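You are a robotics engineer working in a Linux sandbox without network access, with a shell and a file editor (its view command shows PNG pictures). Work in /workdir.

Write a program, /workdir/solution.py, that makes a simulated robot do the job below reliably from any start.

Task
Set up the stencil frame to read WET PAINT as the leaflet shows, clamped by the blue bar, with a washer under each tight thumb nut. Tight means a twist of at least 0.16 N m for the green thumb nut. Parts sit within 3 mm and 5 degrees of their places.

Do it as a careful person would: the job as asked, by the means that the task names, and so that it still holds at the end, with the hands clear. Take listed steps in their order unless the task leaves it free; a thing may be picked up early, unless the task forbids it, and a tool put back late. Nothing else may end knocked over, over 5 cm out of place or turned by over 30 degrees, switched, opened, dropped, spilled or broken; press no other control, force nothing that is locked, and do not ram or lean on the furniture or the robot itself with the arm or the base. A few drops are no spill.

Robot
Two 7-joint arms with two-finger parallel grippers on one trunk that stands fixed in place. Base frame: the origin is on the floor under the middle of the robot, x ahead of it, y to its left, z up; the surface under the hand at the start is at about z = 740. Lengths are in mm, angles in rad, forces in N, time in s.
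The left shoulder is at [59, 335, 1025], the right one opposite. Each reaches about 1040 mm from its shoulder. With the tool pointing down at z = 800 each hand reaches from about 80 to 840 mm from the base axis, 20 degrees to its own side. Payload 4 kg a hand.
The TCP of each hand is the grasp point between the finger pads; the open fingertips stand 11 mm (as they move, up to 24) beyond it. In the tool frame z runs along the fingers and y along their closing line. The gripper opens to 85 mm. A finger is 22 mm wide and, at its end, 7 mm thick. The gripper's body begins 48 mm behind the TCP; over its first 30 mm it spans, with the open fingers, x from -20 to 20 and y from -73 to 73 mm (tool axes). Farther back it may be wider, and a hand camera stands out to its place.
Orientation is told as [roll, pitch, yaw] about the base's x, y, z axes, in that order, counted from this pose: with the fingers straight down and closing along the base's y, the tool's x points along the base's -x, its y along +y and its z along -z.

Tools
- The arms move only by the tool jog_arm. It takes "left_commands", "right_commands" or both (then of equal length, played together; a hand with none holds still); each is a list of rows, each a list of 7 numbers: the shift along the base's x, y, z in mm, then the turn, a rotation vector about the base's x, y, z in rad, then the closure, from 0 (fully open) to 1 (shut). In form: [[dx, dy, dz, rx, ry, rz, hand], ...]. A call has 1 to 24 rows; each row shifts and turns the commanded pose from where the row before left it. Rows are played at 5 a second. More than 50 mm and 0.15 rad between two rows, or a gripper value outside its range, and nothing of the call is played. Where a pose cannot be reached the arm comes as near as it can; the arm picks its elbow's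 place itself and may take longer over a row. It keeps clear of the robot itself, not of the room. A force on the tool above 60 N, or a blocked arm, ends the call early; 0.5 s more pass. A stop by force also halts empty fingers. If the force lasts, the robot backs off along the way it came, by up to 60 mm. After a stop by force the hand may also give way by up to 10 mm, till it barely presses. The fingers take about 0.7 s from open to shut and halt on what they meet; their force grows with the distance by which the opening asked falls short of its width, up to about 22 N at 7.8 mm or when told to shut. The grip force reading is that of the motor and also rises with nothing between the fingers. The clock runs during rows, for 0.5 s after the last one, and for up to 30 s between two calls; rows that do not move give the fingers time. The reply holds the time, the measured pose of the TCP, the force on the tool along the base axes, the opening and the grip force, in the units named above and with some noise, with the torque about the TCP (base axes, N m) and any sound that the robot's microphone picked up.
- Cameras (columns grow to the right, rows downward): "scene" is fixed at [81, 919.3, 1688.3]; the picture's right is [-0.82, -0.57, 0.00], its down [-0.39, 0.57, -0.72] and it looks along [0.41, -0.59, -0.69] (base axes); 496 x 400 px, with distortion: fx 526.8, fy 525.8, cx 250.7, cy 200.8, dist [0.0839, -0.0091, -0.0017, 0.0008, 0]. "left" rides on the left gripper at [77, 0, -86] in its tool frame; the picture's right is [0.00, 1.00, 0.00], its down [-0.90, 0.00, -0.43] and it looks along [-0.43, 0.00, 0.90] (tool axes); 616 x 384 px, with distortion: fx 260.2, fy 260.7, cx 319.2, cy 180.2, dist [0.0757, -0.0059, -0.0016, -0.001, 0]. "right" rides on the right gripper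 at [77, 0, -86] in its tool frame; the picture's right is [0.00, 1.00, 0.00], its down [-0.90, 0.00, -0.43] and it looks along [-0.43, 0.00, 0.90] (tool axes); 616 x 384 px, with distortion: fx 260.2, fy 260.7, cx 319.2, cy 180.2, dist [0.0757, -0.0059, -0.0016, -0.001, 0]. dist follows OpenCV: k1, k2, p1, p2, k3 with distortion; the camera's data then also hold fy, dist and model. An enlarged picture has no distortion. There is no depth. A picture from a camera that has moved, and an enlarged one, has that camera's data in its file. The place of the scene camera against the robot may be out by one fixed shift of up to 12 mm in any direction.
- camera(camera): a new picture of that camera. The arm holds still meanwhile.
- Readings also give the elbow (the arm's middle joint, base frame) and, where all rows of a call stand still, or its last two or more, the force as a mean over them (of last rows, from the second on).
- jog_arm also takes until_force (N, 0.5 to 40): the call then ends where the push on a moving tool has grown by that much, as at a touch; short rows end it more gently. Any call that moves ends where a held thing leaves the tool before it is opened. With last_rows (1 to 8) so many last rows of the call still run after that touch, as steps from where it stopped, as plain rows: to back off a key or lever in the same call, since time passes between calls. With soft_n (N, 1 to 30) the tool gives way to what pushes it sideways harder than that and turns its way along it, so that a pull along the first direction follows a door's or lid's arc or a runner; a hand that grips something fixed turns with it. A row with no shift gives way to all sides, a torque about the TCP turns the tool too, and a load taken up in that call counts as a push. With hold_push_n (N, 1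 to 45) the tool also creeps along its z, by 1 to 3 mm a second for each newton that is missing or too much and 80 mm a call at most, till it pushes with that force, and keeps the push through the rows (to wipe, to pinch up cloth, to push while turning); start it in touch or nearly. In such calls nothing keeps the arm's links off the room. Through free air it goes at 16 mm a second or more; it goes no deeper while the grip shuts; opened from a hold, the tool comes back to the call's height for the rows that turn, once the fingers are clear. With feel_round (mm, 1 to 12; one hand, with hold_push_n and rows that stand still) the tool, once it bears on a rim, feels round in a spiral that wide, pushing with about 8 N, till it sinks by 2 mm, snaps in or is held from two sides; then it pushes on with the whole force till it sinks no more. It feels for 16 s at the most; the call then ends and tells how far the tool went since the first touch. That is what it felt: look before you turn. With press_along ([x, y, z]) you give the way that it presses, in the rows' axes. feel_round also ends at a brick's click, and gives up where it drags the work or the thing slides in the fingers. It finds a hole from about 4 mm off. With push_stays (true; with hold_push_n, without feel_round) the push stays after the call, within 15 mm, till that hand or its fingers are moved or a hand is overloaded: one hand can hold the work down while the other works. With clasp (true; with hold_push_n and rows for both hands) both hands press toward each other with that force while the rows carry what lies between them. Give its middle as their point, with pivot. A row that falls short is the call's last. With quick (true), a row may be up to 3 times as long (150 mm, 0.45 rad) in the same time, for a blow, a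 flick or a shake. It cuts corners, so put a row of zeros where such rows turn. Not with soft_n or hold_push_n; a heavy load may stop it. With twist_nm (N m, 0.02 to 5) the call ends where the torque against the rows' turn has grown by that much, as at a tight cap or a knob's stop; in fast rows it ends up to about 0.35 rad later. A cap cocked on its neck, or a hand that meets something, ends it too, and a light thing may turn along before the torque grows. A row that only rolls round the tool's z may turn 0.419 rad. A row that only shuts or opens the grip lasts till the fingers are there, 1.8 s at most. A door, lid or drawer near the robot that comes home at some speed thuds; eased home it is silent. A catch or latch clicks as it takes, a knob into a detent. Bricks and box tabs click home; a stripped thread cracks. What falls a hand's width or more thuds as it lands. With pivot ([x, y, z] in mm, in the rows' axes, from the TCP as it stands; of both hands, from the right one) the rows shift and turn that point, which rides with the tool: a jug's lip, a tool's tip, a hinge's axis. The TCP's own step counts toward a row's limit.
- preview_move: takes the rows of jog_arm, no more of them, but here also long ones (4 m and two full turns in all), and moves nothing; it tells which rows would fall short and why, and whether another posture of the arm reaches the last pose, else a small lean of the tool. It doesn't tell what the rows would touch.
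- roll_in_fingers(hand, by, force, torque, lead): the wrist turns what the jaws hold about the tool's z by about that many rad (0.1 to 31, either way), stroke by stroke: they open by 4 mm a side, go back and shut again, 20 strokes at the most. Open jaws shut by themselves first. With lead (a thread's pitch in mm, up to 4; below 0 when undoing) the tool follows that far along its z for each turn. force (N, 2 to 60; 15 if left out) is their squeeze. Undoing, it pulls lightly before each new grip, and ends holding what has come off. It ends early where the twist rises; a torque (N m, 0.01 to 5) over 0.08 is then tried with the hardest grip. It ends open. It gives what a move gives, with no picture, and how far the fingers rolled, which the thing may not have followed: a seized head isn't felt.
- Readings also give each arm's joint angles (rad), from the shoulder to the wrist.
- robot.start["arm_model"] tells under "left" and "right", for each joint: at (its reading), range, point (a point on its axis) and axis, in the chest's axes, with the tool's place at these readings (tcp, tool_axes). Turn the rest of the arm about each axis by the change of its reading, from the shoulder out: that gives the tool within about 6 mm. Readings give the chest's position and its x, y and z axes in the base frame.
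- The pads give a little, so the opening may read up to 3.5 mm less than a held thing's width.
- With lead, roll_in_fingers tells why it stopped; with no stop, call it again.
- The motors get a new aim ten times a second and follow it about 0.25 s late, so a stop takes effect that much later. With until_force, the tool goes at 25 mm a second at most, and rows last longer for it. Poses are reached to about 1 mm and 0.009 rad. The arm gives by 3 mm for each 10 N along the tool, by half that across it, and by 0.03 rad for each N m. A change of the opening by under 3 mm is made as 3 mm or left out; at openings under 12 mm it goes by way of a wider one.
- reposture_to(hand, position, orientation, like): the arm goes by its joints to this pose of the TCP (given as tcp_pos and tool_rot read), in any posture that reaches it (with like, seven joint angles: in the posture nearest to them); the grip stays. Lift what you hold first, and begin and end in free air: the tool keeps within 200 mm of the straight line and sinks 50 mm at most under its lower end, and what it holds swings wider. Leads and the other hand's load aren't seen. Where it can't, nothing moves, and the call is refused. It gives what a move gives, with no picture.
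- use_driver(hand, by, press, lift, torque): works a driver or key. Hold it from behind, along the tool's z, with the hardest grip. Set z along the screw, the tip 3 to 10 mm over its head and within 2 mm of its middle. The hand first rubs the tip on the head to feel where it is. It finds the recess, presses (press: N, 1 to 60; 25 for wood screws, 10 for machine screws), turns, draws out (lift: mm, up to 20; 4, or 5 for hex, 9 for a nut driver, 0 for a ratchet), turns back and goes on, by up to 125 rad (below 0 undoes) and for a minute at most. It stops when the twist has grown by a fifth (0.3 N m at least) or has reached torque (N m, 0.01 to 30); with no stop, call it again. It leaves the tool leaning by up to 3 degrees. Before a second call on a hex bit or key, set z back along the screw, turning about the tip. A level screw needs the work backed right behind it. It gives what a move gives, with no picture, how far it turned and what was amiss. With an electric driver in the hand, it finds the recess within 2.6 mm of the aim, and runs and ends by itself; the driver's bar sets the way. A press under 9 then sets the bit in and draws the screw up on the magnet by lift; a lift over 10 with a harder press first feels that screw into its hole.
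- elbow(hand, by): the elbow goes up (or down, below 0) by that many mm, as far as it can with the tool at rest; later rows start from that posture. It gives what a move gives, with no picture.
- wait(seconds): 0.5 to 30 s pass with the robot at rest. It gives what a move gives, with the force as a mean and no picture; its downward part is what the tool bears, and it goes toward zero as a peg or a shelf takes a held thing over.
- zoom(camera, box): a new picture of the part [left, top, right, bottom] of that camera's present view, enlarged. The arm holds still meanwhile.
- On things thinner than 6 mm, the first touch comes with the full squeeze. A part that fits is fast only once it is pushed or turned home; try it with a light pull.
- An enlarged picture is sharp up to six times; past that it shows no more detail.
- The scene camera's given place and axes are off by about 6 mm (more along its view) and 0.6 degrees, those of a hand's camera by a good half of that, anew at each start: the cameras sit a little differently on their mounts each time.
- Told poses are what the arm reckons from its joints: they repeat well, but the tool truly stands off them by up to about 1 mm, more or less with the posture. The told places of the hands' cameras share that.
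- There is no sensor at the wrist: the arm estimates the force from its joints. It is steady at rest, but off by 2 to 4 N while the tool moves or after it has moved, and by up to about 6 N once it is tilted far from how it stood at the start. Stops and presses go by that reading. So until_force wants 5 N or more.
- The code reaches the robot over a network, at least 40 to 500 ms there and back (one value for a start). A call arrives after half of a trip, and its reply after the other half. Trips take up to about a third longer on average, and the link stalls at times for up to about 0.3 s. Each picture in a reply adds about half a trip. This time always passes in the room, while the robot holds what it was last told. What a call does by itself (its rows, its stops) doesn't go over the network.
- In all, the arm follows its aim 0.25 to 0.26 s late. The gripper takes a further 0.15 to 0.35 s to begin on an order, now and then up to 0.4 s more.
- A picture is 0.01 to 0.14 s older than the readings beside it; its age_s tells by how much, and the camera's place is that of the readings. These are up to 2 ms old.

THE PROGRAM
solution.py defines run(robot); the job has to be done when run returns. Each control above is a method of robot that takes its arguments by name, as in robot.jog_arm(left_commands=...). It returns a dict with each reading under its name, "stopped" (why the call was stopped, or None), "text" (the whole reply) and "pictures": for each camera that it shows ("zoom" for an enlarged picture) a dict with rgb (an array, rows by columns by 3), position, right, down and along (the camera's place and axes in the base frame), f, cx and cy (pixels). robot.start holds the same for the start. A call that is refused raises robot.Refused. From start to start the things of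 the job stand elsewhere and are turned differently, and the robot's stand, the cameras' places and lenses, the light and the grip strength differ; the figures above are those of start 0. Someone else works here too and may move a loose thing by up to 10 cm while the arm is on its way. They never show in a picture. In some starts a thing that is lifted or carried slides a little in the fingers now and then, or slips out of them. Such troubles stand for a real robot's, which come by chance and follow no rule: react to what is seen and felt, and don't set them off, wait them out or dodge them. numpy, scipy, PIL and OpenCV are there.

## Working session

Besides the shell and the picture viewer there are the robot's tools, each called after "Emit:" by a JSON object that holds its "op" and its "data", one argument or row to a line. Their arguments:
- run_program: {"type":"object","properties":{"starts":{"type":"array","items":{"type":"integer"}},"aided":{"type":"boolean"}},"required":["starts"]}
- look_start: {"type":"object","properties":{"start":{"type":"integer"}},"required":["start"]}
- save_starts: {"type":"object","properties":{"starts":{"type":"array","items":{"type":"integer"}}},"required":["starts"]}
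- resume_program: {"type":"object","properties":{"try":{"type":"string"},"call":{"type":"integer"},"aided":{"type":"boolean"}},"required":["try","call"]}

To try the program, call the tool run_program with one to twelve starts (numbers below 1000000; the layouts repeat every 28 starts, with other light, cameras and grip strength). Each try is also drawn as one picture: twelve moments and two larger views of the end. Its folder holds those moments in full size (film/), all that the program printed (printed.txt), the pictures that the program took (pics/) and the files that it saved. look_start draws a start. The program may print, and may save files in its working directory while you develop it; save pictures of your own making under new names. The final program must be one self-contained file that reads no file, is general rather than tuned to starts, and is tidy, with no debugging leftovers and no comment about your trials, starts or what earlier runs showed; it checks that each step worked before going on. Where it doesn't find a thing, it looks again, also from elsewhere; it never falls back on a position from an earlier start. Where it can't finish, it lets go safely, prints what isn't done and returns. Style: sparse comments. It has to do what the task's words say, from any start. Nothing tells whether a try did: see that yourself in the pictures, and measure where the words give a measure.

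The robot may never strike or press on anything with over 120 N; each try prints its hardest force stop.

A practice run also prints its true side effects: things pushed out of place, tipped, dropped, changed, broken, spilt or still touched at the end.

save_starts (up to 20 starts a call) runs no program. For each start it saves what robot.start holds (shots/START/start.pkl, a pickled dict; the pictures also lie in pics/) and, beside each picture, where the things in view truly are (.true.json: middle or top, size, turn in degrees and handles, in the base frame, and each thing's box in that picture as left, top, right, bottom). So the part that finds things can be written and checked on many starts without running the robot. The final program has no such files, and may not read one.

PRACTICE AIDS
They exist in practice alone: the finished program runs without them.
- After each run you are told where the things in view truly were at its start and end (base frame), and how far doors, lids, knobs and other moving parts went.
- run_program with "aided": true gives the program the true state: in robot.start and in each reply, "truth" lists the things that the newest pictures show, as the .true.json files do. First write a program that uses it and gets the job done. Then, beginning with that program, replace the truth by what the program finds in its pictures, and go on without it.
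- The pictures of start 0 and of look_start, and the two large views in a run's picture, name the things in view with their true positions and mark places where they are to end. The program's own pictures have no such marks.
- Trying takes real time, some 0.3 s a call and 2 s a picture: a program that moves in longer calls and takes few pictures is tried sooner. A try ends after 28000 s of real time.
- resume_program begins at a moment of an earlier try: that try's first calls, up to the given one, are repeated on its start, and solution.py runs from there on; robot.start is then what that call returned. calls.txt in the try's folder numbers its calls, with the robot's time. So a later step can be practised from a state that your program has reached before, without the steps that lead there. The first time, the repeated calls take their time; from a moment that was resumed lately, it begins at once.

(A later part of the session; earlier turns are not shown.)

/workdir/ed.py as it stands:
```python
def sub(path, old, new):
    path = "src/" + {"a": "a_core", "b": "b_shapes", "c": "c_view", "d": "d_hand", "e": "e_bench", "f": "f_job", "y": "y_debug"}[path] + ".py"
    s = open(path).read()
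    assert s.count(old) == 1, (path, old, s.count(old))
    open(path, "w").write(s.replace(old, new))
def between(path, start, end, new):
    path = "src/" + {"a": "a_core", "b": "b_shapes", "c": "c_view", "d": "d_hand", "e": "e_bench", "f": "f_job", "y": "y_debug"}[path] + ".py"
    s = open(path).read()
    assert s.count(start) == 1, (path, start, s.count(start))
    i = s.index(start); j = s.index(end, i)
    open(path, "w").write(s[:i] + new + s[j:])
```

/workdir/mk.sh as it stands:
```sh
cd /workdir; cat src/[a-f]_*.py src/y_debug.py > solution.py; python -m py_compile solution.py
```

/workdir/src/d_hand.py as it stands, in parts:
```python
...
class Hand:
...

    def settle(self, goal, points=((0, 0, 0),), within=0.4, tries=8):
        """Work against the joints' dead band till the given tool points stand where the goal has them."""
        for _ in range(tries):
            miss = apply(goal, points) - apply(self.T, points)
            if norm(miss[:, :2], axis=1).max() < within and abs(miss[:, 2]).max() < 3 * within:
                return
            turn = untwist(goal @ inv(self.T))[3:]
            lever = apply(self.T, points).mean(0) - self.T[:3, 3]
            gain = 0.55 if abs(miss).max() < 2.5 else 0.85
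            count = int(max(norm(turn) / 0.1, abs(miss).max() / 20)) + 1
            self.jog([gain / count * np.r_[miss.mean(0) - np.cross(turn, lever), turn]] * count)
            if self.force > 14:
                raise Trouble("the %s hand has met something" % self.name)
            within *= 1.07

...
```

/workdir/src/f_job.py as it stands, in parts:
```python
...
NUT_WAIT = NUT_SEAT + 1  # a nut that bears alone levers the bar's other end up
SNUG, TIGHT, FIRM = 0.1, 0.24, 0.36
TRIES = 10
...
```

View /tmp/a.jpg

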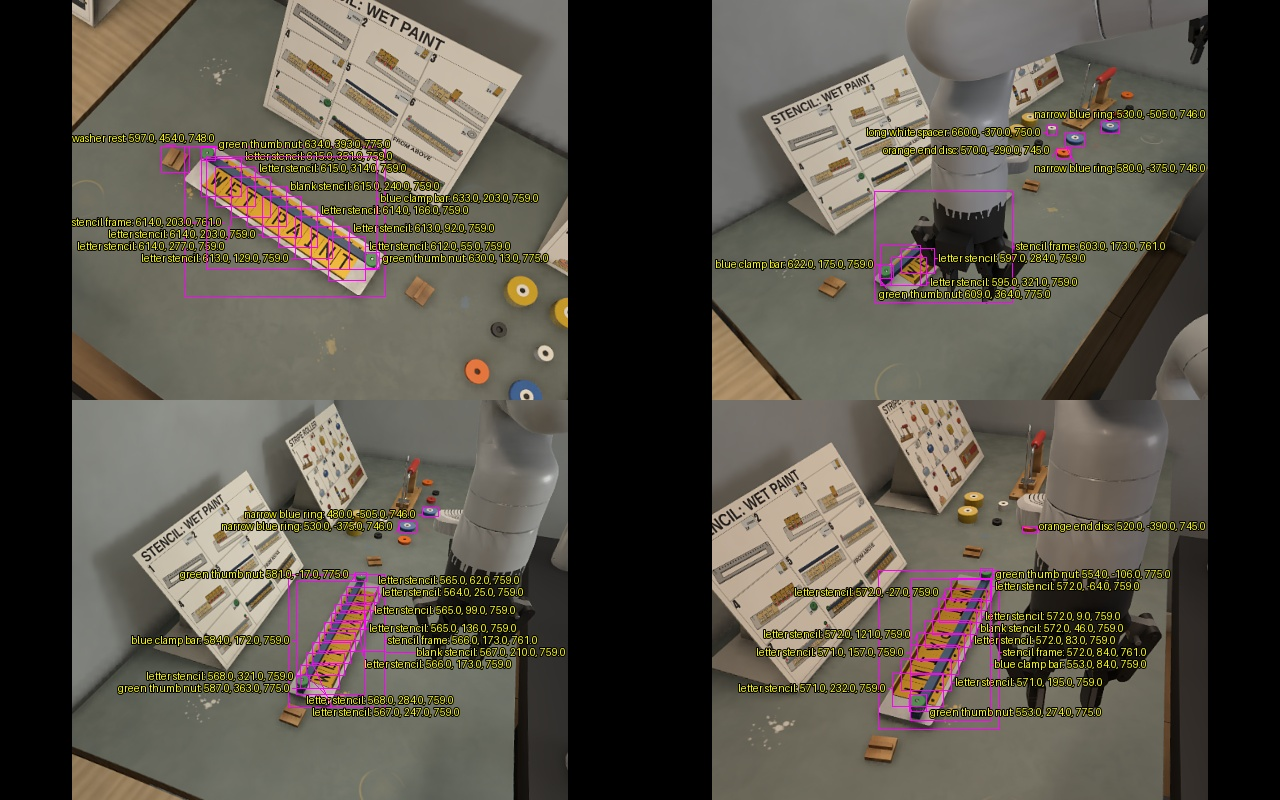

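```bash
cd /workdir && awk '/PLAN bar/{f=1} f{print} /PLAN washer/{if(f) exit}' runs/044_start12/printed.txt | cut -c1-170; awk '/HELD P/{f=1} f{print} /PLAN A/{if(f) exit}' runs/044_start13/printed.txt | cut -c1-170
```

```text
PLAN bar (418.6 183.6 740.0 | 0.03 -0.03 101.02) (-6, 'left', '(0.0 0.0 28.8 | 0.00 0.00 0.00)')
  #123 confirm l bar q0.98 s0.47 (418.6 183.6 740.2 | -0.11 -0.06 101.08)
  pick (-0.4 0.1 0.2 | -0.04 -0.24 0.30) 14.7
  #124 frame l frame q1.00 s0.10 (0.0 -0.3 -0.0 | 0.00 0.00 -0.06)
  #125 frame r frame q1.00 s0.19 (0.4 0.1 0.0 | -0.01 0.01 0.12)
  #126 grip l bar q0.86 s0.30 (0.8 0.0 0.3 | -0.05 0.59 -0.28)
  miss [[-1.22, 0.56, 6.2], [-1.24, 2.09, 2.98]]
  #127 frame l frame q1.00 s0.10 (0.0 -0.0 -0.0 | 0.00 0.00 -0.03)
  #128 frame r frame q1.00 s0.17 (0.1 -0.1 0.0 | -0.00 0.00 0.03)
  #129 grip l bar q0.87 s0.31 (-0.2 0.0 0.2 | -0.08 -0.05 -0.03)
  miss [[-0.1, -0.35, -0.49], [-0.11, 1.05, 1.14]]
  #130 frame l frame q1.00 s0.10 (0.0 0.3 0.0 | -0.00 0.00 -0.08)
  #131 frame r frame q1.00 s0.17 (0.0 -0.3 0.0 | -0.01 0.00 0.07)
  #132 grip l bar q0.89 s0.32 (-0.3 -0.1 -0.2 | -0.09 0.01 0.07)
  miss [[-0.39, -0.66, 1.57], [-0.4, 1.2, -0.63]]
  #133 frame l frame q1.00 s0.10 (0.0 0.3 0.0 | -0.00 0.00 -0.05)
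  #134 frame r frame q1.00 s0.17 (0.0 -0.3 0.0 | -0.01 0.00 0.06)
  #135 grip l bar q0.84 s0.31 (0.1 0.2 0.4 | -0.07 0.17 -0.21)
  miss [[-0.36, -1.31, 1.75], [-0.39, 2.0, -1.56]]
  #136 frame l frame q1.00 s0.09 (-0.0 0.5 0.0 | -0.00 -0.00 0.02)
  #137 frame r frame q1.00 s0.17 (-0.0 -0.5 0.0 | -0.01 0.01 -0.02)
  #138 grip l bar q0.87 s0.31 (-0.1 -0.2 -0.2 | -0.08 -0.53 0.22)
  miss [[-0.29, 1.27, -2.59], [-0.33, -0.72, 2.46]]
  #139 frame l frame q1.00 s0.10 (0.0 0.4 0.0 | -0.00 0.00 -0.12)
  #140 frame r frame q1.00 s0.17 (0.0 -0.4 0.0 | -0.01 0.00 0.10)
  #141 grip l bar q0.89 s0.31 (0.5 -0.0 -0.4 | -0.09 0.47 0.06)
  miss [[0.43, -0.86, 3.28], [0.41, -0.03, -0.27]]
TROUBLE Trouble the bar won't line up
SET bar (475.2 171.6 768.6 | -0.66 0.48 -90.94) 0.018753936884969402
  #142 bar  bar q1.00 s1.00 (474.6 173.4 739.5 | 0.00 0.03 89.18)
PLAN bar (474.6 173.4 739.5 | 0.00 0.03 89.18) (-8, 'left', '(0.0 0.0 28.8 | 0.00 0.00 0.00)')
  #143 confirm l bar q0.96 s0.47 (474.8 173.4 739.7 | -0.13 0.03 89.07)
  pick (0.3 -0.7 -0.3 | 0.03 -0.01 -0.14) 14.7
  #144 frame l frame q1.00 s0.10 (-0.0 0.3 0.0 | -0.00 0.00 -0.05)
  #145 frame r frame q1.00 s0.18 (0.3 -0.1 0.0 | -0.00 0.00 0.03)
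  #146 grip l bar q0.87 s0.30 (0.7 -0.0 -1.3 | -0.06 0.44 -0.18)
  miss [[-1.26, -0.21, 7.08], [-1.26, -1.44, 4.94]]
  #147 frame l frame q1.00 s0.09 (0.0 0.1 0.0 | -0.00 0.00 -0.03)
  #148 frame r frame q1.00 s0.17 (-0.3 -0.2 0.0 | -0.01 0.00 0.06)
  #149 grip l bar q0.91 s0.32 (-0.2 0.0 0.4 | -0.08 -0.17 -0.01)
  miss [[0.7, -0.75, -1.19], [0.69, 1.15, 0.7]]
  #150 frame l frame q1.00 s0.10 (0.0 0.2 0.0 | -0.00 0.00 -0.05)
  #151 frame r frame q1.00 s0.16 (0.1 -0.2 0.0 | -0.01 0.01 0.04)
  #152 grip l bar q0.89 s0.32 (0.3 -0.1 0.0 | -0.11 -0.05 0.08)
  miss [[-0.32, 0.88, 0.29], [-0.32, -0.91, -0.35]]
  #153 frame l frame q1.00 s0.09 (0.0 0.1 0.0 | -0.00 0.00 -0.04)
  #154 frame r frame q1.00 s0.16 (-0.0 -0.1 0.0 | -0.01 0.01 0.04)
  #155 grip l bar q0.91 s0.32 (-0.1 0.1 0.1 | -0.10 0.05 -0.08)
  miss [[0.24, 0.31, -0.23], [0.24, -0.41, -0.4]]
  #156 frame l frame q1.00 s0.07 (0.0 0.1 0.0 | -0.00 0.00 -0.08)
  #157 frame r frame q0.98 s0.25 (0.0 0.0 0.2 | -0.03 0.08 0.03)
  #158 grip l bar q0.87 s0.35 (0.3 -0.1 0.5 | -0.06 -0.17 0.11)
  down False [[0.01, 0.62, 1.35], [0.01, -0.45, 2.24]]
  #159 frame l frame q1.00 s0.31 (-0.2 0.4 0.0 | -0.11 0.07 0.01)
  #160 seated l bar q0.99 s0.33 (0.2 -0.3 -0.7 | -0.13 -0.10 -0.25)
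  sits [[0.24, 0.5, -0.99]]
  #161 frame r frame q1.00 s0.33 (0.1 -0.6 0.6 | -0.01 0.15 0.04)
  #162 seated r bar q0.90 s0.34 (0.3 0.9 -1.5 | 0.23 0.21 -0.15)
  sits [[0.33, 0.38, -2.24]]
PLAN washer (583.1 420.8 756.3 | 0.01 0.00 88.02) (2, 'left', '(0.0 0.0 20.6 | 0.00 0.00 90.00)')
HELD P stencil width 0.0 of 2.1 at [635.7 248.2 792. ] before [689.5 387.2 791.3] stopped in row 4 (left hand): the held thing left the tool; the commanded pose is now th
TROUBLE Trouble the P stencil has left the fingers
  #69 examine l stencil q1.00 s0.69 (661.7 339.3 739.6 | -0.07 -0.08 101.13)
PLAN P stencil (661.7 339.3 739.6 | -0.07 -0.08 101.13) (-1, 'left', '(0.0 -37.0 28.8 | 0.00 0.00 180.00)')
TROUBLE Trouble the P stencil isn't as it was
  #70 examine l stencil q0.96 s1.00 (720.2 388.2 739.3 | 0.01 -0.00 101.88)
PLAN P stencil (720.2 388.2 739.3 | 0.01 -0.00 101.88) (5, 'left', '(0.0 -37.0 28.8 | 0.00 0.00 180.00)')
  #71 examine l stencil q0.95 s1.00 (720.7 388.6 739.7 | 0.32 0.26 101.66)
  pick (-0.5 0.4 -0.9 | -0.19 0.03 -0.13) 2.1
  #72 frame l frame q0.99 s0.34 (-0.2 -0.4 0.1 | -0.09 -0.08 0.02)
  #73 grip l stencil q0.95 s0.66 (0.2 -0.0 0.6 | 0.01 -0.24 -0.23)
  miss [[-0.78, 0.33, 20.97], [-0.78, 0.44, 20.87], [-0.4, 0.38, 20.92]]
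  #74 frame l frame q1.00 s0.27 (-0.2 0.2 -0.0 | -0.18 -0.11 -0.05)
  #75 grip l stencil q1.00 s0.58 (0.4 -0.0 -0.1 | 0.04 -0.08 -0.26)
  miss [[3.43, 0.07, -0.6], [3.43, 0.23, -0.67], [3.95, 0.15, -0.66]]
  #76 frame l frame q0.97 s0.27 (0.2 0.3 0.1 | -0.33 -0.10 0.03)
  #77 grip l stencil q1.00 s0.57 (-0.2 -0.0 0.1 | 0.03 0.04 0.13)
  miss [[-0.32, -0.17, 0.43], [-0.32, -0.24, 0.54], [-0.56, -0.21, 0.13]]
  #78 frame l frame q1.00 s0.27 (-0.1 -0.3 -0.2 | -0.32 -0.04 0.01)
  #79 seated l stencil q1.00 s0.37 (-0.4 0.0 -0.1 | -0.16 0.05 0.05)
  sits [[-0.46, 0.03, -0.2], [-0.46, 0.04, -0.21], [-0.4, 0.03, -0.01]]
  #80 frame l frame q1.00 s0.32 (0.0 -0.1 0.1 | -0.19 0.01 0.05)
  #81 seated l stencil q1.00 s0.46 (-0.5 0.5 -0.9 | -1.33 0.05 0.34)
  sits [[-0.66, 0.43, -1.61], [-0.66, 0.55, -1.63], [-0.25, 0.51, -0.04]]
PLAN A stencil (671.1 -165.7 739.3 | -0.27 0.90 -96.98) (7, 'right', '(-1.9 -37.0 29.8 | -0.00 -5.73 180.00)')
```

```bash
cd /workdir && python - <<'E'
from ed import *
sub("d", "within=0.4, tries=8)", "within=0.4, tries=14)")
sub("f", "SNUG, TIGHT, FIRM = 0.1, 0.24, 0.36", "SNUG, TIGHT, FIRM = 0.1, 0.21, 0.36")
E
sh mk.sh; rm -f runs/0[0-2]*/n*.pkl runs/03[0-3]*/n*.pkl; df -h /workdir | tail -1
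```

```text
/dev/vda        252G  5.3G   76G   7% /
```

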